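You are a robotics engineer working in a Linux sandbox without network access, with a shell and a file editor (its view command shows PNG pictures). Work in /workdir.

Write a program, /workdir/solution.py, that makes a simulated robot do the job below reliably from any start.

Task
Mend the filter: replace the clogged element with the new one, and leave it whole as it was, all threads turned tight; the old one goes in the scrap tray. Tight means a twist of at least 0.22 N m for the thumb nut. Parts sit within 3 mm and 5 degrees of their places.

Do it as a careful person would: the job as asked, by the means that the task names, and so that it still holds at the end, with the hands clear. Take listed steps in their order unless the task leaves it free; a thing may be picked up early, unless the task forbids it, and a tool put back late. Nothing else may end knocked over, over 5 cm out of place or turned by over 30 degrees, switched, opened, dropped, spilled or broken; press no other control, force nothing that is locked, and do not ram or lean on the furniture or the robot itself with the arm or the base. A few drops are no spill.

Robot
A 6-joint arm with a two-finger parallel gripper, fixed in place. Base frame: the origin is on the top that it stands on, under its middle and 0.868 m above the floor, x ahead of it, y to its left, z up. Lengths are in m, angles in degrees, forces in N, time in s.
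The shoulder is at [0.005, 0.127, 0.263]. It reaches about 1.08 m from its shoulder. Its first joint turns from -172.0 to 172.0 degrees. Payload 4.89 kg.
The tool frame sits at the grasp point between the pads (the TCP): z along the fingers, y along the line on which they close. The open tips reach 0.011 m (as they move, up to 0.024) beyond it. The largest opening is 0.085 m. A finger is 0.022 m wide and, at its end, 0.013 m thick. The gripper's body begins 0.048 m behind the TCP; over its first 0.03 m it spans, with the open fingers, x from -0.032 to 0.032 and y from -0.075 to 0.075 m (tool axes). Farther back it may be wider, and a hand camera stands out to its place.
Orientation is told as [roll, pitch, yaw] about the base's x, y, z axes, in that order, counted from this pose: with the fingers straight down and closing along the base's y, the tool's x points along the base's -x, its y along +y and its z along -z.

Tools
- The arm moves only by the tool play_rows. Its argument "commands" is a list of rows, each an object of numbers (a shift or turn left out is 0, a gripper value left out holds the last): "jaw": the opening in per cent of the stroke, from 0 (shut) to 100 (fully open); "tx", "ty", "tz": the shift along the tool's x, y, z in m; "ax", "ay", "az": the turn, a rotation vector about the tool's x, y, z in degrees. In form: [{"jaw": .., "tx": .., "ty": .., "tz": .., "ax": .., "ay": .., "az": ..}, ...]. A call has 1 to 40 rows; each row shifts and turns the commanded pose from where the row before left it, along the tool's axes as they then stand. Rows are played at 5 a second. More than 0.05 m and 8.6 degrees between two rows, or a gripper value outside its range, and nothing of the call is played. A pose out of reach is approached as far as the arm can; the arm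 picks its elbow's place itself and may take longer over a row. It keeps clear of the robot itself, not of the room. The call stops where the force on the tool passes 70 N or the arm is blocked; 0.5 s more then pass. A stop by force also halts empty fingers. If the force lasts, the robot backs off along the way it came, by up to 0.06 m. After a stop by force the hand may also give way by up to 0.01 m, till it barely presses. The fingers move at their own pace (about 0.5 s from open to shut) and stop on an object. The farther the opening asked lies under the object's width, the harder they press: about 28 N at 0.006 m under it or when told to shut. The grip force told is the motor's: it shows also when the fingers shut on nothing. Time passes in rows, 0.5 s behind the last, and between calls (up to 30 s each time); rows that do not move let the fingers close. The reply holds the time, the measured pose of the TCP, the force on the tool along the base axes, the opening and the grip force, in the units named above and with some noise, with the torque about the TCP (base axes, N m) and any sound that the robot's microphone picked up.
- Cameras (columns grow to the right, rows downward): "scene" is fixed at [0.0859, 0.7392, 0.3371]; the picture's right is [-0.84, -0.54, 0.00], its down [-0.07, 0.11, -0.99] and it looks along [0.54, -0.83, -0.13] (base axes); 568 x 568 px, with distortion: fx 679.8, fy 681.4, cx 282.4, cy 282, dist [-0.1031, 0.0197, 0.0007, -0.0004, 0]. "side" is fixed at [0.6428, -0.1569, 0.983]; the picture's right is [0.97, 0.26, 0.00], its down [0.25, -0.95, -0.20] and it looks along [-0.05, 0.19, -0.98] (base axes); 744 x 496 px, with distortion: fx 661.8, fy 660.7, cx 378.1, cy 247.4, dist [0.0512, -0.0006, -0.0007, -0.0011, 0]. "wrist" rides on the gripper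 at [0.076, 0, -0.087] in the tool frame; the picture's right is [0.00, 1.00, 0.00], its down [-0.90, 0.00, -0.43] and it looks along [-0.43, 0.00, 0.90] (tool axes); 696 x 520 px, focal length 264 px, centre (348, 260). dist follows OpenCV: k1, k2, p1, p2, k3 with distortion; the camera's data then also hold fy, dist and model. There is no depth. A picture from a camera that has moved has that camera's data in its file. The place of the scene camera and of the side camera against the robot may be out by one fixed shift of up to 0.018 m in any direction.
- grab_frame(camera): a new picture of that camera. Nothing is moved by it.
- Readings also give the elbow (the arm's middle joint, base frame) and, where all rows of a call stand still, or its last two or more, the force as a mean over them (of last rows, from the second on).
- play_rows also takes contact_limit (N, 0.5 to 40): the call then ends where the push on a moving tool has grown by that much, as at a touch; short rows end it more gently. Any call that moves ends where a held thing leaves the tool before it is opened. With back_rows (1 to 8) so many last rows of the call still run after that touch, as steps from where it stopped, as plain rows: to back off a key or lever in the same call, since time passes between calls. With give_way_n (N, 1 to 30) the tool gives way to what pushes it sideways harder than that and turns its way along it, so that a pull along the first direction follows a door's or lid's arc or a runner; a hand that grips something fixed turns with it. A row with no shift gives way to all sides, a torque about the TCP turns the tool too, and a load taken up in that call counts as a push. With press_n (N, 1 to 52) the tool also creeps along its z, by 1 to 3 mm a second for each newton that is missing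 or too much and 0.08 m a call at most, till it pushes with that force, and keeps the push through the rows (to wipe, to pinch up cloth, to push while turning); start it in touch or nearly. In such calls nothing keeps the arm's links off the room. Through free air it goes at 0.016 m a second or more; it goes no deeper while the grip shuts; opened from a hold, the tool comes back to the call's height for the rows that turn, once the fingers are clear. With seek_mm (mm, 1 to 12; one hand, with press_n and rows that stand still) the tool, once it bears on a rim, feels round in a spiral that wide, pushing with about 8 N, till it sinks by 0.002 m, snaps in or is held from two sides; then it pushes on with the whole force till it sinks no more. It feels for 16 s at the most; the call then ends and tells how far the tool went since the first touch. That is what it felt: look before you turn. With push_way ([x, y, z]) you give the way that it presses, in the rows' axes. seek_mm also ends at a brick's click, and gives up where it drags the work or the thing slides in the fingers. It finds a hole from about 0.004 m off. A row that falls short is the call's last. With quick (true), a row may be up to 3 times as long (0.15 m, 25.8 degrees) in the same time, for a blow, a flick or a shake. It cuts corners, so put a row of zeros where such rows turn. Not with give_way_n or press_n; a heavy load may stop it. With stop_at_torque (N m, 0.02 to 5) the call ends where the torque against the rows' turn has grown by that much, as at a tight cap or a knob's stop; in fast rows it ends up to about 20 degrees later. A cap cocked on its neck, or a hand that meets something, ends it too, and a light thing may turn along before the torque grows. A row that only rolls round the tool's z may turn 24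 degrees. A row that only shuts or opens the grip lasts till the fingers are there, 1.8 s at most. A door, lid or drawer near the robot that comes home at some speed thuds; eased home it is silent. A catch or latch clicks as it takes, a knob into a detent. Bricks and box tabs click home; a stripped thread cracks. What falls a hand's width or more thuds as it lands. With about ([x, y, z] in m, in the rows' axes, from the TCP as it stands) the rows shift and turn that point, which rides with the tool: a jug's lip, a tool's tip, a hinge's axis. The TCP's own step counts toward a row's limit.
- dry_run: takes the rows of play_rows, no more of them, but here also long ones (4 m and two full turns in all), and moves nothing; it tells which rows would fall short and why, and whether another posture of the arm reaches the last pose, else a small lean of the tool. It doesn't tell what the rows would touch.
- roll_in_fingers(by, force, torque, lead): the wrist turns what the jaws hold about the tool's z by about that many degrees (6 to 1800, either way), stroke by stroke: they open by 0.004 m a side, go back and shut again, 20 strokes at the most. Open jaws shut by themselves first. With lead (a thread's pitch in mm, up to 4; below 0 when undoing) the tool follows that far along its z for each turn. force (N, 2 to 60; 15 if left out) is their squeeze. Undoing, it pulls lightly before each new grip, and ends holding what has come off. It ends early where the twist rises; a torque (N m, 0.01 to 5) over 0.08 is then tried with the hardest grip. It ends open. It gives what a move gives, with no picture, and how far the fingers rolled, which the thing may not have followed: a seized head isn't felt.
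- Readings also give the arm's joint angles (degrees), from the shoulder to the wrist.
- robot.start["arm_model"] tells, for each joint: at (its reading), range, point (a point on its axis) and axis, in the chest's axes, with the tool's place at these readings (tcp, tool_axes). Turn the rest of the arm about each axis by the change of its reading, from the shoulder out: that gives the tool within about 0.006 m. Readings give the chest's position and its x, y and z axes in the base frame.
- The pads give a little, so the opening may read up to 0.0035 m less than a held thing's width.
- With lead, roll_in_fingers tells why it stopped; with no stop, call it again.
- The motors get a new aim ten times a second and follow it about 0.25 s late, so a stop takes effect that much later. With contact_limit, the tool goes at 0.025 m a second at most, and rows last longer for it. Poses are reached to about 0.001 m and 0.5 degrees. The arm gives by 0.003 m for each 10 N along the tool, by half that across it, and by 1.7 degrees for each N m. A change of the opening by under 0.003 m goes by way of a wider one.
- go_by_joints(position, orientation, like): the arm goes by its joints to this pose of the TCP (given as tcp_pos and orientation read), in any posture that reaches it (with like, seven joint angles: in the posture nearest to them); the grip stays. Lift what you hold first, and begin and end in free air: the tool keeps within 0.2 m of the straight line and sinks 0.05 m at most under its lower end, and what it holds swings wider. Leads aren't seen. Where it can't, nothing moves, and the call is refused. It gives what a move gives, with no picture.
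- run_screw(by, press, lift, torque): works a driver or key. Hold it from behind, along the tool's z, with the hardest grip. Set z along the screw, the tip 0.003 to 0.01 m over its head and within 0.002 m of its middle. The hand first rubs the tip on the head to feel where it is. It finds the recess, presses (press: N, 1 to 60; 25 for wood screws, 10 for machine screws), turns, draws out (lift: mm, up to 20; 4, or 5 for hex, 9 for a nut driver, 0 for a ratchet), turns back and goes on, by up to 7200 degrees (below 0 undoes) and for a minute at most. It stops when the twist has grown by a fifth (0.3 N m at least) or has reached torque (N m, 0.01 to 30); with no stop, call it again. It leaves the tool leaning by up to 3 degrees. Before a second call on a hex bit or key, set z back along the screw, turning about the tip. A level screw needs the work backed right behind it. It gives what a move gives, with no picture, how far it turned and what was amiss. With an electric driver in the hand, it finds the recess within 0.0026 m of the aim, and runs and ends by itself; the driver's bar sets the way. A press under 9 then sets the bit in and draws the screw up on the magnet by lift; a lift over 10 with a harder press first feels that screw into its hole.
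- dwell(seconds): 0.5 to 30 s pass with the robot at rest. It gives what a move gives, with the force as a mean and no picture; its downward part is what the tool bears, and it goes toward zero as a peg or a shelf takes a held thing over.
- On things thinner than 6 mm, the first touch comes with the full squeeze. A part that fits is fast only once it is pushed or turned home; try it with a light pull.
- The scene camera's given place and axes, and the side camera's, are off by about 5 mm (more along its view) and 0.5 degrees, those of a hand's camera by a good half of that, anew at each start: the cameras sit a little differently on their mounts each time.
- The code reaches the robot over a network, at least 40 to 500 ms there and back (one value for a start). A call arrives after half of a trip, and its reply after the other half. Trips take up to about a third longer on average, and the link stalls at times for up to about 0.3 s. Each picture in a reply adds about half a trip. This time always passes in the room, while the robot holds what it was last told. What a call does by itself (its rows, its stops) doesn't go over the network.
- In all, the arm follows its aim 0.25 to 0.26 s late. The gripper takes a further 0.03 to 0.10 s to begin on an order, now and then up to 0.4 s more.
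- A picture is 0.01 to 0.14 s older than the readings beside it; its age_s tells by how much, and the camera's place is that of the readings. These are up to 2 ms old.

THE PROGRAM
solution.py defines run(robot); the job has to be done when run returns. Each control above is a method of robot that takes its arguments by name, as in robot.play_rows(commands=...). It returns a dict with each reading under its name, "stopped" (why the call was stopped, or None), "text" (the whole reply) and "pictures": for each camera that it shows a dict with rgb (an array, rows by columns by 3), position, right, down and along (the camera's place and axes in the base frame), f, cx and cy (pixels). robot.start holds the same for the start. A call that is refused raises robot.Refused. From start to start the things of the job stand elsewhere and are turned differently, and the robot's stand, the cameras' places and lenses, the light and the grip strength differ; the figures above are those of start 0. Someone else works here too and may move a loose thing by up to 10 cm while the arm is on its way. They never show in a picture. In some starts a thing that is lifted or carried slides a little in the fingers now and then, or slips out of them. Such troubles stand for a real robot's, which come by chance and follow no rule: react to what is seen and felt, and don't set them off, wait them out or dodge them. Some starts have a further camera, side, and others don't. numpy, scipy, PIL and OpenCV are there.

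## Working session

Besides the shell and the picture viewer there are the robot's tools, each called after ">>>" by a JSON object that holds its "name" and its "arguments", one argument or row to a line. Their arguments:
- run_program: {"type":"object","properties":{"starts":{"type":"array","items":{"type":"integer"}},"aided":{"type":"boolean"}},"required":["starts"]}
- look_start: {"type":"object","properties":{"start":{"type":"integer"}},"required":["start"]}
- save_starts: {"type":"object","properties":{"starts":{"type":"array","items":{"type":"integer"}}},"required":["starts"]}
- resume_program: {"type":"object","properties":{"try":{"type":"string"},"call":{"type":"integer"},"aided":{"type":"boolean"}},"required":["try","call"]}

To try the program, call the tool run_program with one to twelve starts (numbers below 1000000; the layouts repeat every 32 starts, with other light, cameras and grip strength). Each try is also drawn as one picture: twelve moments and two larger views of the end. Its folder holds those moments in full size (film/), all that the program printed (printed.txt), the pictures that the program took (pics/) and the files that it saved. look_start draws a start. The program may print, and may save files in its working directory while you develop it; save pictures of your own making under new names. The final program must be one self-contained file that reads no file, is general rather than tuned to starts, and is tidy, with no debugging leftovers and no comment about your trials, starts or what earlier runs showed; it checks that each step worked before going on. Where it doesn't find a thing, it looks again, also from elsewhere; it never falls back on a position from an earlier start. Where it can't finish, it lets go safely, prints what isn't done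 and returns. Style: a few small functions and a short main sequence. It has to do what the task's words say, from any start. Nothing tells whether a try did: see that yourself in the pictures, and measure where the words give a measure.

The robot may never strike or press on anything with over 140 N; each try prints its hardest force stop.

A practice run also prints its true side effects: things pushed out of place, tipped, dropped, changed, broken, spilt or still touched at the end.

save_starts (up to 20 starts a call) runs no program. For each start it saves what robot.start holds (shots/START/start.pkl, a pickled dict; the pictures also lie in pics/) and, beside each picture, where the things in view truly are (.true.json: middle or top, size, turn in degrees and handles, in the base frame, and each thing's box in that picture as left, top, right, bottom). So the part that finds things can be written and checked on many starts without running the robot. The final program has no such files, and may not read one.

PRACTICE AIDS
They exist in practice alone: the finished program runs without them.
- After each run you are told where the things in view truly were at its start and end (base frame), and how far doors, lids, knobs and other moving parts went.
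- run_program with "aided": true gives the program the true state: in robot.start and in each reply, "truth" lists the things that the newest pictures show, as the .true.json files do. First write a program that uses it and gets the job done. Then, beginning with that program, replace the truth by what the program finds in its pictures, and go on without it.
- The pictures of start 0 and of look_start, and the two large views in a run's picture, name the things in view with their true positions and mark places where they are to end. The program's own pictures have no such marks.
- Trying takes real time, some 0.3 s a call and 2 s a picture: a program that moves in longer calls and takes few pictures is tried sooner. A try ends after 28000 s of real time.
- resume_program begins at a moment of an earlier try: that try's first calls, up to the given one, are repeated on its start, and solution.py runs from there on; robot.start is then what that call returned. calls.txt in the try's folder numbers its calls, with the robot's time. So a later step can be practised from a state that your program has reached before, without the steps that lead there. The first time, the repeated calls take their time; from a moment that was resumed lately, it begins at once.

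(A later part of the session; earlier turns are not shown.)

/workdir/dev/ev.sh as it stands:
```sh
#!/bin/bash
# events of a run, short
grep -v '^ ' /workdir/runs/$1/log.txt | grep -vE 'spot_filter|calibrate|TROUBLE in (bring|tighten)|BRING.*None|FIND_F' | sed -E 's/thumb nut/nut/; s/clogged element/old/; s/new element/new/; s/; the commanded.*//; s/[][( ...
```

```bash
cd /workdir; dev/ev.sh 019_start66 | sed -n '3,200p' | grep -v BRING | head -90; grep -B3 -A2 'passed its' runs/019_start66/log.txt | grep '^ ' | cut -c1-170; grep -c 'passed its' runs/019_start66/log.txt
```

```text
SPOT nut 18 20 .65 .037 .112 0 0 1.0 .85 err .4 1.6 -3.6 tilt 0/0 3s
FIT pick nut 23 .5 .1 0 .92 err .8 1.7 -3.6 tilt 0/0
PICK nut -.4 -.1 -15.1 hold 0 0 .021 0 0 -1.0 err .8 .4 -3.7 tilt 0/0
SPOT nut 33 35 .651 .035 .111 0 0 1.0 .91 err .7 .2 -5.4 tilt 0/0 3s
SPOT nut 37 39 .65 .036 .113 0 0 1.0 .9 err 0 1.2 -2.8 tilt 0/0 3s
FIT pick nut 42 1.7 -.9 0 .95 err 1.7 .3 -2.8 tilt 0/0
PICK nut 0 .1 -14.8 hold .001 0 .019 0 0 -1.0 err 2.2 -.5 -3.1 tilt 0/0
TROUBLE in put stopped in row 3: the force on the tool passed its limit at 92 N the readings are from after the st
TROUBLE in put stopped in row 3: the force on the tool passed its limit at 107 N the readings are from after the s
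SPOT nut 54 56 .65 .035 .115 0 0 1.0 .84 err 0 -.1 -2.3 tilt 0/0 3s
UNSCREW None
FIT check_hold nut 66 0 0 -21.6 .26 err -.3 -1.4 -8.7 tilt 0/90
PUT .549 -.005 .018 -.007 .007 1.0 -.3 -.4 -15.0
SPOT nut 73 75 .549 .003 .017 -.964 .266 0 .84 err -.2 1.3 0 tilt 90/90 8s
FIT pick nut 78 1.6 -1.3 0 .85 err 1.5 0 0 tilt 90/90
PICK nut 0 -.1 -15.3 hold -.004 0 .008 1.0 0 0 err 1.6 .3 .3 tilt 90/90
FIT check_hold nut 83 0 0 -.9 .5 err .6 .4 .2 tilt 90/90
PUT .538 .014 .016 -.714 -.7 .003 -.2 .1 45.0
SPOT nut 90 92 .536 .013 .017 -.734 -.68 0 .74 err -.9 .4 0 tilt 90/90 10s
FIT pick nut 95 1.8 1.5 0 .8 err 1.0 1.9 0 tilt 90/90
PICK nut -.2 -40.4 42.8 hold -.003 0 .02 .766 0 -.643 err .4 1.2 0 tilt 90/90
FIT check_hold nut 100 0 0 2.8 .7 err .4 -.1 .9 tilt 0/1
PUT .53 .011 .01 .002 .003 1.0 -.1 49.5 -90.0
SPOT nut 107 109 .53 .012 .01 0 0 1.0 .8 err -.2 -.4 -.5 tilt 0/0 8s
SPOT bowl 111 113 .649 .035 .071 0 0 1.0 .3 err -.7 .4 -2.0 tilt 0/0 2s
PICK bowl .1 -.1 -15.2 hold 0 0 .024 0 0 -1.0 err 1.8 -.6 -2.6 tilt 0/0
DROPPED bowl
SPOT bowl 129 131 .587 -.012 .027 .428 -.904 0 .76 err .6 2.8 -1.0 tilt 90/90 3s
SPOT bowl 133 135 .585 -.012 .027 .433 -.902 0 .85 err -.7 3.2 -1.0 tilt 90/90 3s
FIT pick bowl 138 2.5 1.6 0 .68 err 1.8 4.7 -1.0 tilt 90/90
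PICK bowl 36.8 34.2 -41.6 hold .005 0 .028 -.766 0 -.643 err 1.7 1.2 -2.7 tilt 90/89
FIT check_hold bowl 143 0 0 -1.1 .51 err .7 2.5 -.1 tilt 0/2
PUT .555 -.06 .035 -.005 .001 1.0 -.2 -50.0 30.0
SPOT bowl 150 152 .554 -.06 .035 0 0 1.0 .67 err -.2 1.1 1.7 tilt 0/0 3s
SPOT old 154 156 .649 .039 .062 0 0 1.0 .44 err -.7 3.8 -4.9 tilt 0/0 2s
FIT pick old 160 3.3 -3.8 0 .38 err 2.6 0 -4.9 tilt 0/0
PICK old .1 0 -15.0 hold .001 0 .023 0 0 -1.0 err 2.1 -2.4 -4.8 tilt 0/0
SPOT old 170 172 .65 .039 .062 0 0 1.0 .53 err -.3 2.6 -4.7 tilt 0/0 3s
SPOT old 174 176 .649 .036 .065 0 0 1.0 .6 err -1.1 .4 -1.8 tilt 0/0 2s
PICK old -.3 -.4 -15.1 hold .001 0 .021 0 0 -1.0 err -.2 -1.5 -1.3 tilt 0/1
FIT check_hold old 184 0 0 1.2 .11 err -.6 -.7 -.1 tilt 0/1
PUT .817 .047 .03 .003 0 1.0 0 .1 .1
SPOT old 191 193 .819 .045 .029 0 0 1.0 .46 err 1.1 .3 -2.1 tilt 0/0 3s
SPOT new 196 198 .437 .004 .027 0 0 1.0 .68 err .2 .5 0 tilt 0/0 5s
FIT pick new 201 1.6 1.4 0 .71 err 1.8 1.9 0 tilt 0/0
PICK new 0 -.1 -14.8 hold .001 0 .023 0 0 -1.0 err .3 -1.4 .2 tilt 0/0
DROPPED new
SPOT new 215 217 .491 .066 .02 -1.0 .02 0 .48 err 2.6 -12.9 .3 tilt 90/90 3s
SPOT new 219 221 .489 .083 .011 .995 -.104 0 .72 err .8 3.7 -9.0 tilt 90/90 3s
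FIT pick new 224 1.5 -5.7 0 .39 err 2.3 -2.0 -9.0 tilt 90/90
PICK new 0 -.3 -6.1 hold .012 0 .016 -1.0 0 0 err 4.1 .2 -8.7 tilt 90/90
FIT check_hold new 229 0 0 1.8 .2 err -.6 -3.8 -7.6 tilt 90/90
PUT .491 .067 .011 .002 -1.0 -.002 -.1 .1 -89.9
SPOT new 236 238 .49 .074 .02 -.029 -1.0 0 .45 err -.4 1.7 .3 tilt 90/90 5s
FIT pick new 241 .4 -.3 0 .46 err -.1 1.4 .3 tilt 90/90
PICK new -.3 50.1 -91.8 hold .008 0 .017 -.643 0 -.766 err -.1 .2 .4 tilt 90/90
FIT check_hold new 246 0 0 -7.4 .23 err -.3 -.5 -7.8 tilt 0/0
PUT .483 .06 .028 -.001 -.002 1.0 -.4 -40.1 60.1
SPOT new 253 255 .484 .06 .025 0 0 1.0 .75 err .7 .4 -1.6 tilt 0/0 3s
FIT pick new 258 1.2 2.5 0 .76 err 1.9 2.9 -1.6 tilt 0/0
PICK new -.2 -.1 -14.9 hold -.001 0 .022 0 0 -1.0 err 1.0 -1.7 -1.3 tilt 0/0
FIT check_hold new 263 0 0 .4 .5 err 1.6 -.3 -.3 tilt 0/0
PUT .65 .035 .067 .01 .005 1.0 -.4 .4 -14.6
SPOT new 271 273 .652 .037 .066 0 0 1.0 .56 err 1.7 1.8 -1.0 tilt 0/0 2s
SPOT bowl 275 277 .553 -.06 .03 0 0 1.0 .56 err -.5 1.3 -2.7 tilt 0/0 3s
FIT pick bowl 280 2.1 -.1 0 .81 err 1.6 1.2 -2.7 tilt 0/0
PICK bowl 0 0 -29.8 hold .001 0 .024 0 0 -1.0 err -.5 .7 -2.7 tilt 0/0
FIT check_hold bowl 285 0 0 -.2 .4 err .8 .6 -3.2 tilt 0/0
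PUT .651 .035 .07 .003 -.004 1.0 .2 .1 -14.3
SPOT bowl 293 295 .649 .034 .073 0 0 1.0 .43 err -.6 .5 -.3 tilt 0/0 1s
SPOT nut 297 299 .53 .015 .01 0 0 1.0 .78 err 1.2 .6 -.5 tilt 0/0 7s
FIT pick nut 302 -1.0 .3 0 .88 err .2 1.0 -.5 tilt 0/0
PICK nut .3 -.1 -15.1 hold -.001 0 .016 0 0 -1.0 err 2.6 -.7 -1.1 tilt 0/2
TROUBLE in put stopped in row 8: the held thing left the tool
SPOT nut 312 314 .49 -.039 .01 0 0 -1.0 .64 err -2.1 -.4 -.5 tilt 180/180 8s
SPOT nut 316 318 .493 -.039 .01 0 0 -1.0 .71 err .9 .4 -.5 tilt 180/180 5s
FIT pick nut 321 -.4 1.5 0 .7 err .5 2.0 -.5 tilt 180/180
PICK nut .1 49.9 -60.0 hold -.005 0 .018 -.766 0 .643 err -.6 .9 -.5 tilt 180/180
FIT check_hold nut 326 0 0 2.1 .5 err .8 .4 .8 tilt 90/90
PUT .498 -.028 .016 .706 -.708 0 -.3 -40.0 -44.9
TIGHTEN False
SPOT nut 333 335 .501 -.023 .017 .712 -.702 0 .57 err -.2 1.8 0 tilt 90/90 5s
FIT pick nut 338 .5 -.2 0 .82 err .3 1.6 0 tilt 90/90
PICK nut .1 40.0 -44.8 hold .009 0 .02 -.766 0 -.643 err .6 -.2 -.3 tilt 90/90
FIT check_hold nut 343 0 0 -1.5 .38 err -.5 -1.4 .2 tilt 0/1
PUT .548 -.036 .012 -.002 -.002 1.0 .2 -49.9 -45.0
TIGHTEN False
SPOT nut 350 352 .547 -.034 .01 0 0 1.0 .8 err 0 .7 -.5 tilt 0/0 6s
FIT pick nut 355 -.4 -.1 0 .88 err -.3 .6 -.5 tilt 0/0
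PICK nut 0 .1 -15.3 hold 0 0 .016 0 0 -1.0 err -.4 .4 -.6 tilt 0/1
 44 play {'contact_limit': 5} 7 t 101.3 [0.6531, 0.036, 0.1317] [0.0, 0.1, -14.8] F [-0.6, -0.5, -0.4] 0.01 gap 0.0557 j [-9.7, 26.9, 5.1]   
 45 play  2 t 103.0 [0.6534, 0.0342, 0.1324] [0.0, 0.1, -14.8] F [-1.1, -3.2, 0.3] 0.01 gap 0.0348 j [-9.8, 26.8, 5.0]   
 46 play  8 t 104.2 [0.6491, 0.0359, 0.1327] [0.2, -0.6, -14.7] F [-10.8, 0.2, 19.4] 0.07 gap 0.033 j [-9.7, 26.3, 5.0]   stopped in row 3: the force on the tool passed i
 47 play  8 t 106.8 [0.6487, 0.0355, 0.1311] [0.2, -1.1, -14.5] F [-2.0, 1.6, -7.3] 0.06 gap 0.0342 j [-9.7, 26.1, 4.7]   stopped in row 3: the force on the tool passed i
 48 play {'contact_limit': 4} 28 t 107.9 [0.6488, 0.0355, 0.1312] [0.3, -0.6, -14.3] F [-0.3, 0.0, -0.7] 0.03 gap 0.0342 j [-9.8, 26.2, 4.7]   stopped in row 2: the force
 49 play  2 t 109.2 [0.6489, 0.0355, 0.1325] [0.2, -0.6, -14.3] F [-0.1, 0.1, 0.0] 0.01 gap 0.0561 j [-9.8, 26.3, 4.7]   
5
```

```bash
cd /workdir; ls; ls dev src runs | head -120; wc -l src/*.py; cat dev/build.sh
```

```text
__pycache__
dev
pics
runs
shots
solution.py
src
start0
tab.py
dev:
aid1.py
base.py
build.sh
cal.pkl
crop.py
drop.py
ed.py
ev.sh
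harness.py
hold.py
lib.py
mont.py
p1.py
p2.py
p3.py
p4.py
p5.py
p6.py
show.sh
summ.py
t1.py
t2.py
t3.py
t4.py
t5.py
t6.py
t7.py
t8.py
x1.py
x2.py

runs:
002_start1
004_start0
005_start25
006_start25
007_start25
008_start1
008_start11
008_start14
008_start5
008_start6
008_start9
009_start11
010_start34
010_start35
010_start39
010_start43
010_start45
010_start47
010_start48
010_start49
010_start50
010_start52
010_start54
010_start62
011_start0
011_start47
012_start0
013_start0
014_start0
015_start41
015_start47
015_start48
015_start53
016_start64
016_start65
016_start69
016_start80
017_start64
018_start64
019_start112
019_start66
019_start70
019_start77

src:
a_head.py
b_see.py
c_bench.py
d_arm.py
e_job.py
   58 src/a_head.py
  191 src/b_see.py
   34 src/c_bench.py
  125 src/d_arm.py
  404 src/e_job.py
  812 total
#!/bin/bash
cd /workdir; cat src/[a-x]_*.py "$@" > solution.py; python -m py_compile solution.py && wc -l solution.py
```

```bash
cd /workdir; cat src/a_head.py src/b_see.py
```

```text
"""Mend the filter: nut off, bowl off, swap the element, bowl on, nut on and tight."""
from collections import namedtuple
from contextlib import suppress

import cv2
import numpy as np
from scipy import ndimage
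from scipy.spatial.transform import Rotation

UP = np.array([0., 0., 1.])
ANY_WAY, SIDEWAYS = np.eye(6), np.eye(6)[:2]
RANDOM = np.random.default_rng(0)

# Every part is a cylinder. Its pose is six numbers: its middle and the way to its top.
# seat: the height of its middle on the filter; grip: how far over its middle the pads bear.
Part = namedtuple('Part', 'name radius height seat grip colour')
NUT = Part('thumb nut', .017, .021, .1165, .0035, 'red')
BOWL = Part('bowl', .027, .066, .073, .014, 'blue')
OLD = Part('clogged element', .0203, .054, .067, .012, 'brown')
NEW = Part('new element', .0203, .054, .067, .012, 'pleats')
FILTER = Part('filter', .027, .127, NUT.seat, 0, 'red')  # all of it, placed by its nut
STUD_TOP, NUT_LOOSE, BASE_TOP, BASE_RADIUS = .117, .124, .045, .052
BANDS = -.0213, .0254  # the heights of the bowl's two blue bands over its middle
TRAY_SIZE, TRAY_FLOOR, TRAY_RIM = np.array([.13, .1]), .004, .022
PITCH, TWIST = 1.25, .33  # the nut's thread in mm; the twist to give it in N m
NUT_DEPTH = .015  # how far beyond the TCP the nut's middle is while it is turned


class Trouble(Exception):
    """A step didn't work."""


class Lost(Trouble):
    """A thing wasn't found, from wherever it was looked for."""


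def unit(v):
    return v / (np.linalg.norm(v, axis=-1, keepdims=True) + 1e-9)


def at(place, z):
    return np.array([place[0], place[1], z])


def upright(place, z):
    return np.r_[at(place, z), UP]


def half_height(part, poses):
    """How far a part reaches below its middle."""
    up = np.minimum(np.abs(poses[..., 5]), 1)
    return up * part.height / 2 + np.sqrt(1 - up ** 2) * part.radius


def circle(n):
    turn = np.arange(n) * 2 * np.pi / n
    return np.stack([np.cos(turn), np.sin(turn)], 1)


# ---------------------------------------------------------------- seeing

def colour_maps(rgb):
    """How much each pixel looks like each material, judged against the grey of the room."""
    rgb = cv2.GaussianBlur(rgb.astype(np.float32), (0, 0), .6)
    level = rgb.mean(2)
    grey = (np.ptp(rgb, axis=2) < .3 * level) & (level > np.percentile(level, 60))
    r, g, b = np.moveaxis(rgb / np.median(rgb[grey], axis=0) + .04, 2, 0)
    light = np.log((r + g + b) / 3)
    warm, tint = (r - b) / (r + b), np.ptp([r, g, b], axis=0) / (r + g + b)
    redness = np.maximum(r - g - np.abs(g - b), 0)
    red = np.clip(redness / (r + g) / .2 - .4, 0, 1)
    pale = np.clip(2 - tint / .05, 0, 1) * np.clip(3 + light / .4, 0, 1)
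    grain = np.abs(light - cv2.GaussianBlur(light, (0, 0), 1.5))
    maps = dict(light=light, seam=np.clip(grain / .03, 0, 1), red=red, redness=redness, pale=pale, blue=np.clip(-warm, 0, .4),
                brass=np.maximum(np.clip((g - b) / (g + b) / .2, 0, 1) * (r > g), rgb[..., 1] > 245),
                tray=np.clip((g - b) / (g + b) / .1 - 3, 0, 1) * (r > g),
                brown=np.clip(2 - np.abs(warm - .23) / .09, 0, 1) * np.clip(-light / .2, 0, 1) * (1 - red),
                pleats=cv2.erode(pale, np.ones((3, 3))) * np.clip(grain / .04 - .5, 0, 1))
    return {name: m.astype(np.float32) for name, m in maps.items()}


class View:
    """A picture, and the camera that took it."""

    def __init__(self, picture, shift=(0, 0, 0)):
        self.axes = np.array([picture[k] for k in ('right', 'down', 'along')])
        self.eye = picture['position'] + np.dot(shift, self.axes)
        self.focal = np.array([picture['f'], picture.get('fy', picture['f'])])
        self.centre = np.array([picture['cx'], picture['cy']])
        rgb = picture['rgb']
        if picture.get('dist') is not None:
            lens = np.diag([*self.focal, 1.])
            lens[:2, 2] = self.centre
            rgb = cv2.undistort(rgb, lens, np.array(picture['dist'], float))
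        self.maps = colour_maps(rgb)
        self.blurred = {}

    def project(self, points):
        q = (points - self.eye) @ self.axes.T
        return (q[..., :2] / np.maximum(q[..., 2:], .01) * self.focal + self.centre).astype(np.float32)

    def read(self, name, pixels, blur=0):
        if (name, blur) not in self.blurred:
            self.blurred[name, blur] = cv2.GaussianBlur(self.maps[name], (0, 0), blur + .01)
        return cv2.remap(self.blurred[name, blur], np.ascontiguousarray(pixels, np.float32), None, cv2.INTER_LINEAR)

    def places_of(self, name, heights):
        """Points at these heights behind pixels drawn by how much they show of a colour."""
        weight = self.maps[name].astype(float) ** 2 + 1e-9
        row, column = np.unravel_index(RANDOM.choice(weight.size, len(heights), p=weight.ravel() / weight.sum()), weight.shape)
        rays = np.c_[(np.c_[column, row] - self.centre) / self.focal, np.ones(len(row))] @ self.axes
        return self.eye + rays * ((heights - self.eye[2]) / np.minimum(rays[:, 2], -.01))[:, None]


class Outline:
    """The outline in a view of a disc or a cylinder on a part's axis, for many poses at once."""

    def __init__(self, view, poses, blur, radius, *heights):
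        ways = circle(12 if blur > 1 else 28)
        middle, axis = poses[:, None, :3], poses[:, None, 3:]
        side = unit(np.cross(axis, view.eye - middle + 1e-6))
        rim = radius * (ways[:, :1] * side + ways[:, 1:] * np.cross(axis, side))
        corners = view.project(np.concatenate([middle + h * axis + rim for h in heights], 1))
        self.middle = corners.mean(1, keepdims=True)
        if len(heights) > 1:
            corners = np.take_along_axis(corners, (corners @ ways.T.astype(np.float32)).argmax(1)[..., None], 1)
        edges = np.roll(corners, -1, 1) - corners
        self.points = np.concatenate([corners + t * edges for t in (.17, .5, .83)], 1)
        edges = np.tile(edges, (1, 3, 1))
        length = np.linalg.norm(edges, axis=2) + 1e-6
        normal = edges[..., ::-1] * np.float32([1, -1]) / length[..., None]
        self.out = normal * np.sign((normal * (self.points - self.middle)).sum(2, keepdims=True))
        self.weight, self.view, self.blur = length / length.sum(1, keepdims=True), view, blur

    def mean(self, values):
        return (values * self.weight).sum(1)

    def beside(self, name, steps):
        return self.view.read(name, self.points + steps * (1 + self.blur) * self.out, self.blur)

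    def step(self, name):
        return self.beside(name, -1) - self.beside(name, 1)

    def ridge(self, name):
        wide = 3 / (1 + self.blur / 4)
        return (self.beside(name, 0) - (self.beside(name, -wide) + self.beside(name, wide)) / 2) * (1 + self.blur / 2)

    def within(self, name, *shares):
        return np.mean([self.mean(self.view.read(name, self.middle + s * (self.points - self.middle))) for s in shares], 0)


def likeness(part, view, poses, blur):
    """From 0 to about 1: how well the part at each of these poses explains the picture."""
    def outline(radius, *heights):
        return Outline(view, poses, max(blur, part is NUT), radius, *heights)

    facing = (unit(view.eye - poses[:, :3]) * poses[:, 3:]).sum(1)
    top = part.height / 2
    if part is FILTER:
        below = poses - np.r_[UP, 0, 0, 0] * (NUT.seat - BOWL.seat)
        return likeness(NUT, view, poses, blur) * np.sqrt(likeness(BOWL, view, below, blur))
    if part is NUT:
        knob, collar = outline(part.radius, top - .013, top - .001), outline(.009, -top, -top + .003)
        lid = Outline(view, poses, blur, .0152, top - .0005)
        inner = lid.beside('red', 4) ** 2
        seam = lid.mean(inner * lid.beside('seam', 0)) / (lid.mean(inner) + .05)
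        brass = (1 - collar.within('red', .5, .85)) * (.4 + .6 * collar.within('brass', .5, .85))
        face = np.where(facing < .35, brass, knob.within('red', .15, .35, .55) ** 2 * (.55 + .65 * seam))
        edge = knob.mean(np.tanh(knob.step('redness') / .3) * (1 - knob.beside('red', 2.5)))
        return edge * (.1 + .4 * knob.within('red', .8) + .6 * face)
    if part is BOWL:
        bands = [outline(.0282, height) for height in BANDS]
        blue = [band.mean(np.tanh(band.ridge('blue') / .04)) for band in bands]
        dark = sum(band.mean(np.tanh(-band.ridge('light') / .2)) for band in bands)
        return np.sqrt(np.prod(np.maximum(blue, 1e-3), 0)) * (.7 + .3 * dark)
    end = np.sign(facing)[:, None, None] * top
    body, cap, hole = outline(part.radius, -top, top), outline(part.radius, end), outline(.01, end)
    end_on = np.minimum(np.abs(facing) * 1.5, 1)
    bore = end_on * hole.mean(np.tanh(-hole.step('light') / .6))
    if part is OLD:
        return body.mean(body.step('brown')) * body.within('brown', .5, .8) * (1 + .3 * bore)
    edges = sum(o.mean(np.tanh(np.abs(o.step('light')) / .1)) for o in (body, cap)) / 2
    return edges * body.within('pale', .7, .9) * (.3 + bore + 1.5 * (1 - end_on) * body.within('pleats', .3, .6))


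def refine(part, views, poses, spread, ways=ANY_WAY):
    """Improve the best of these poses by ever smaller random steps; gives a pose and its likeness."""
    def score(poses, size):
        blurs = [round(min(3, size * v.focal[0] / np.linalg.norm(v.eye - poses[0, :3]) / 2)) for v in views]
        return np.mean([likeness(part, v, poses, blur) for v, blur in zip(views, blurs)], 0)

    poses = np.atleast_2d(poses)
    for size in np.geomspace(spread, .0002, 16):
        poses = poses[np.argsort(-score(poses, size))[:max(3, int(size * 2e4))]]
        steps = RANDOM.normal(size=(len(poses), max(20, 300 // len(poses)), len(ways))) @ ways * size
        steps[:, 0] = 0
        tried = poses[:, None] + steps * np.repeat([.7, 30], 3)
        tried[..., 3:] = unit(tried[..., 3:])
        scores = score(tried.reshape(-1, 6), size).reshape(len(poses), -1)
        poses = tried[np.arange(len(poses)), scores.argmax(1)]
    return poses[scores.max(1).argmax()], scores.max()


def spot_filter(view, count=8000):
    """The likeliest pose of the whole filter in one picture, and its likeness."""
    places = view.places_of(FILTER.colour, np.full(count, FILTER.seat))
    places = places[np.linalg.norm(places, axis=1) < 1.1]
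    return refine(FILTER, [view], np.c_[places, np.tile(UP, (len(places), 1))], .004, SIDEWAYS)


def spot(part, views, guess, count=12000):
    """The likeliest pose of a part in these views, standing, lying or leaning, and its likeness."""
    seeds = [guess]
    for view in views:
        axes = np.c_[RANDOM.normal(size=(count, 2)), RANDOM.choice([0, 0, 0, 0, 1e3, -1e3], count)]
        poses = np.c_[np.zeros((count, 3)), unit(axes)]
        raised = RANDOM.choice([0, 0, 0, .02, .05, part.seat], count) * RANDOM.random(count)
        poses[:, :3] = view.places_of(part.colour, half_height(part, poses) + raised)
        poses[:, :2] += RANDOM.normal(size=(count, 2)) * part.radius * .7
        seeds.append(poses[np.linalg.norm(poses[:, :2] - guess[:2], axis=1) < .4])
    pose, score = settle(part, views, *refine(part, views, np.vstack(seeds), .006))
    return (lid_end(views, pose) if part is BOWL and pose[2] < BASE_TOP else pose), score


def settle(part, views, pose, score):
    """Prefer a pose in which the part rests plainly, if that explains the views about as well."""
    level = unit(at(pose[3:], 0) + 1e-6)
    rests = [(np.r_[at(pose, part.height / 2), way * UP], SIDEWAYS) for way in (1, -1)]
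    rests += [(np.r_[at(pose, part.radius), way * level], ANY_WAY[[0, 1, 3, 4]]) for way in (1, -1)]
    if part is NUT:
        rests.append((np.array([[*at(pose, .0138), *way * .67, .74] for way in circle(36)]), SIDEWAYS))
    if pose[2] > part.height / 2 + .02:
        rests = [(upright(pose, pose[2]), ANY_WAY[:3])]
    rest = max((refine(part, views, guess, .003, ways) for guess, ways in rests), key=lambda fit: fit[1])
    pose, score = rest if rest[1] > .88 * score else (pose, score)
    axis = unit(pose[3:] * ([0, 0, 1] if abs(pose[5]) > .97 else [1, 1, 0] if abs(pose[5]) < .2 else 1))
    return np.r_[pose[:3], axis * (np.copysign(1, axis[2]) if part in (OLD, NEW) else 1)], score


def lid_end(views, pose):
    """The bowl's bands look the same either way round; tell its ends apart by the clear rim and the hole in the lid."""
    fit, _ = refine(BOWL, views, pose, .002, ANY_WAY[:3])
    poses = np.array([fit, np.r_[fit[:3] + (BANDS[0] + BANDS[1]) * fit[3:], -fit[3:]]])
    signs = 0
    for view in views:
        hole, body = Outline(view, poses, 0, .0045, .031), Outline(view, poses, 0, .0272, -.033, .031)
        signs += hole.mean(np.tanh(hole.step('light') / .05)) / 2 - body.mean(np.tanh(body.step('light') / .05))
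    best = poses[signs.argmax()]
    return np.r_[at(best, pose[2]), best[3:]]
```

```bash
cd /workdir; cat src/c_bench.py src/d_arm.py
```

```text
class Bench:
    """The bench around the filter in cells of 2 mm: how clear each is, and how near to the brink."""

    def __init__(self, origin, views):
        steps = np.arange(-200, 200) * .002
        self.cells = at(origin, 0) + np.stack([*np.meshgrid(steps, steps, indexing='ij'), np.zeros((400, 400))], 2)
        self.bare = np.any([self.bare_in(view) for view in views], 0)
        self.clearance = ndimage.distance_transform_edt(self.bare) * .002
        pale = np.max([view.read('pale', view.project(self.cells)) for view in views], 0)
        self.brink = cv2.GaussianBlur(1 - pale, (0, 0), 40)

    def bare_in(self, view):
        """The widest stretch of pale, even surface."""
        pixels = view.project(self.cells)
        light = cv2.medianBlur(view.read('light', pixels), 3)
        edges = np.abs(light - cv2.GaussianBlur(light, (0, 0), 1.5)) > .035
        even = ndimage.binary_opening((view.read('pale', pixels) > .5) & ~edges, iterations=2)
        patches, _ = ndimage.label(even)
        return patches == np.argmax(np.bincount(patches.ravel(), np.ravel(even)))

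    def index(self, points):
        cell = np.clip(((points - self.cells[0, 0]) / .002).round().astype(int), 0, 399)
        return cell[..., 0], cell[..., 1]

    def tray_in(self, view):
        """The corners of the yellow tray, or None."""
        cells = self.cells + TRAY_RIM * UP
        patches, _ = ndimage.label(ndimage.binary_closing(view.read('tray', view.project(cells)) > .5))
        for patch in np.argsort(-np.bincount(patches.ravel())[1:])[:3]:
            box = cv2.minAreaRect(cells[patches == patch + 1][:, :2].astype(np.float32))
            if np.abs(np.sort(box[1])[::-1] - TRAY_SIZE).max() < .015:
                return cv2.boxPoints(box)


# ---------------------------------------------------------------- moving

SHOULDER = np.array([.06, 0, .263])
# The ways the tool may point to look at something, and the ways to hold a part: its pose in the tool's axes.
LEANS = np.array([np.r_[way * np.sin(lean), -np.cos(lean)] for lean in np.radians(range(0, 50, 5)) for way in circle(12)])
HOLDS = np.array([[x, 0, z, np.sin(pitch), 0, -np.cos(pitch)] for pitch in np.radians(range(-140, 141, 10))
                  for x in (0, -.007, .007) for z in (.01, .013, .016, .019)])
# Balls that stand for the hand (x, y, z, radius), and how far each goes out with the fingers.
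HAND = np.array([[x, y * .006, .0165, .006, y] for x in (-.006, .006) for y in (-1, 1)]
                + [[0, y * out, z, r, y] for out, z, r in ((.008, -.005, .012), (.016, -.035, .016)) for y in (-1, 1)]
                + [[0, y * .053, -.065, .022, 0] for y in (-1, 1)]
                + [[0, 0, -.085, .04, 0], [0, 0, -.16, .045, 0], [.076, 0, -.1, .03, 0], [-.06, 0, -.1, .03, 0]])
Posture = namedtuple('Posture', 'pan lift stretch link wrist')


def posture(tcp, along):
    """How the arm stands with the tool at these places, pointing these ways."""
    hub = tcp - .242 * along - SHOULDER
    pan = np.arctan2(hub[..., 1], hub[..., 0]) - np.arcsin(np.minimum(.134 / np.hypot(hub[..., 0], hub[..., 1]), 1))
    left = np.stack([-np.sin(pan), np.cos(pan), 0 * pan], -1)
    link = unit(np.cross(left, along))
    forearm = hub + .1 * link - .134 * left
    stretch = np.linalg.norm(forearm, axis=-1)
    lift = np.arccos(forearm[..., 2] / stretch) - np.arccos(np.clip((stretch ** 2 + .027) / .85 / stretch, -1, 1))
    wrist = np.stack([hub, hub + .1 * link, forearm], -2) + SHOULDER
    return Posture(np.degrees(pan), np.degrees(lift), stretch, link, wrist)


def tool_axes(tcp, along, roll):
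    """The tool's axes where it points along a way and its last joint reads roll."""
    link, roll = posture(tcp, along).link, np.radians(roll)[..., None]
    x = np.cos(roll) * link + np.sin(roll) * np.cross(along, link)
    return np.stack([x, np.cross(along, x), along], -1)


def roll_of(tcp, axes):
    link = posture(tcp, axes[..., 2]).link
    return np.degrees(np.arctan2(-(axes[..., 1] * link).sum(-1), (axes[..., 0] * link).sum(-1)))


def carried(hold, tcp, axes):
    """The pose of a part that is held so."""
    return np.concatenate([tcp + axes @ hold[:3], axes @ hold[3:]], -1)


def hands(holds, pose):
    """For each hold and each turn about the part's axis: the TCP and tool axes that give it this pose."""
    def frame(axis, side):
        return np.stack(np.broadcast_arrays(np.cross(side, axis), side, axis), -1)

    side = unit(np.cross(pose[3:], UP + 1e-3))
    sides = circle(24) @ [side, np.cross(pose[3:], side)]
    axes = frame(pose[3:], sides) @ frame(holds[:, 3:], [0, 1, 0]).transpose(0, 2, 1)[:, None]
    return pose[:3] - (axes @ holds[:, None, :3, None])[..., 0], axes


class Arm:
    """Moves by poses in the base frame, and keeps track of the commanded pose."""

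    def __init__(self, robot):
        self.robot, self.blocked_at = robot, []
        self.call('dwell', seconds=.5)
        self.aim = self.tcp, self.axes

    def call(self, name, **arguments):
        try:
            reply = getattr(self.robot, name)(**arguments)
        except self.robot.Refused as refusal:
            raise Trouble(refusal)
        self.tcp, self.gap, self.reply = np.array(reply['tcp_pos']), reply['finger_gap'], reply
        self.axes = Rotation.from_euler('xyz', reply['orientation'], degrees=True).as_matrix() * [-1, 1, -1]
        return reply['stopped'] or ''.join(key for key in reply if key.startswith('out of reach'))

    def rows(self, poses, step):
        tcp, axes = self.aim
        for next_tcp, next_axes in poses:
            turn = Rotation.from_matrix(axes.T @ next_axes).as_rotvec(degrees=True)
            count = int(max(np.linalg.norm(next_tcp - tcp) / step, np.linalg.norm(turn) / 8.5)) + 1
            for _ in range(count):
                yield dict(zip(('tx', 'ty', 'tz', 'ax', 'ay', 'az'), (np.r_[(next_tcp - tcp) @ axes, turn] / count).tolist()))
                axes = axes @ Rotation.from_rotvec(turn / count, degrees=True).as_matrix()
            tcp = next_tcp

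    def follow(self, poses, step=.035, **options):
        """Go through these poses; False where a touch ended it first."""
        rows, poses = list(self.rows(poses, step)), [self.aim, *poses]
        for first in range(0, len(rows), 40):
            stopped = self.feel('play_rows', commands=rows[first:first + 40], **options)
            if 'as much as was asked' in stopped:
                return False
            if 'blocked' in stopped:
                self.back_out(poses)
            if stopped:
                raise Trouble(stopped)
        tcp, axes = poses[-1]
        miss = Rotation.from_matrix(axes.T @ self.axes)
        self.aim = tcp + .3 * (self.tcp - tcp), axes @ (miss ** .3).as_matrix()
        return True

    def back_out(self, poses):
        """Go back the way the arm came, and remember how it stood when it met something."""
        self.blocked_at.append(self.reply['joint angles'][:2])
        reached = np.argmin([np.linalg.norm(tcp - self.tcp) + np.linalg.norm(axes - self.axes) / 5 for tcp, axes in poses])
        self.feel('play_rows', commands=list(self.rows(poses[:max(reached, 1)][::-1], .025))[:40])

    def shift(self, by, **options):
        return self.follow([(self.aim[0] + by, self.aim[1])], **options)

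    def lower(self, z, force):
        """Feel down to this height; False where a touch ended it first."""
        return self.shift((z - self.aim[0][2]) * UP, step=.004, contact_limit=force)

    def open_to(self, gap):
        self.call('play_rows', commands=[{'jaw': min(100, gap / .00085)}, {}])

    def feel(self, name, **arguments):
        """A call in which the hand finds its own way; tells why it stopped."""
        stopped = self.call(name, **arguments)
        self.aim = self.tcp, self.axes
        return stopped

    def seat(self):
        """Press down lightly and feel round, till what is held has sunk home."""
        self.feel('play_rows', commands=[{}] * 8, press_n=8, seek_mm=4, push_way=(-UP @ self.axes).tolist())
```

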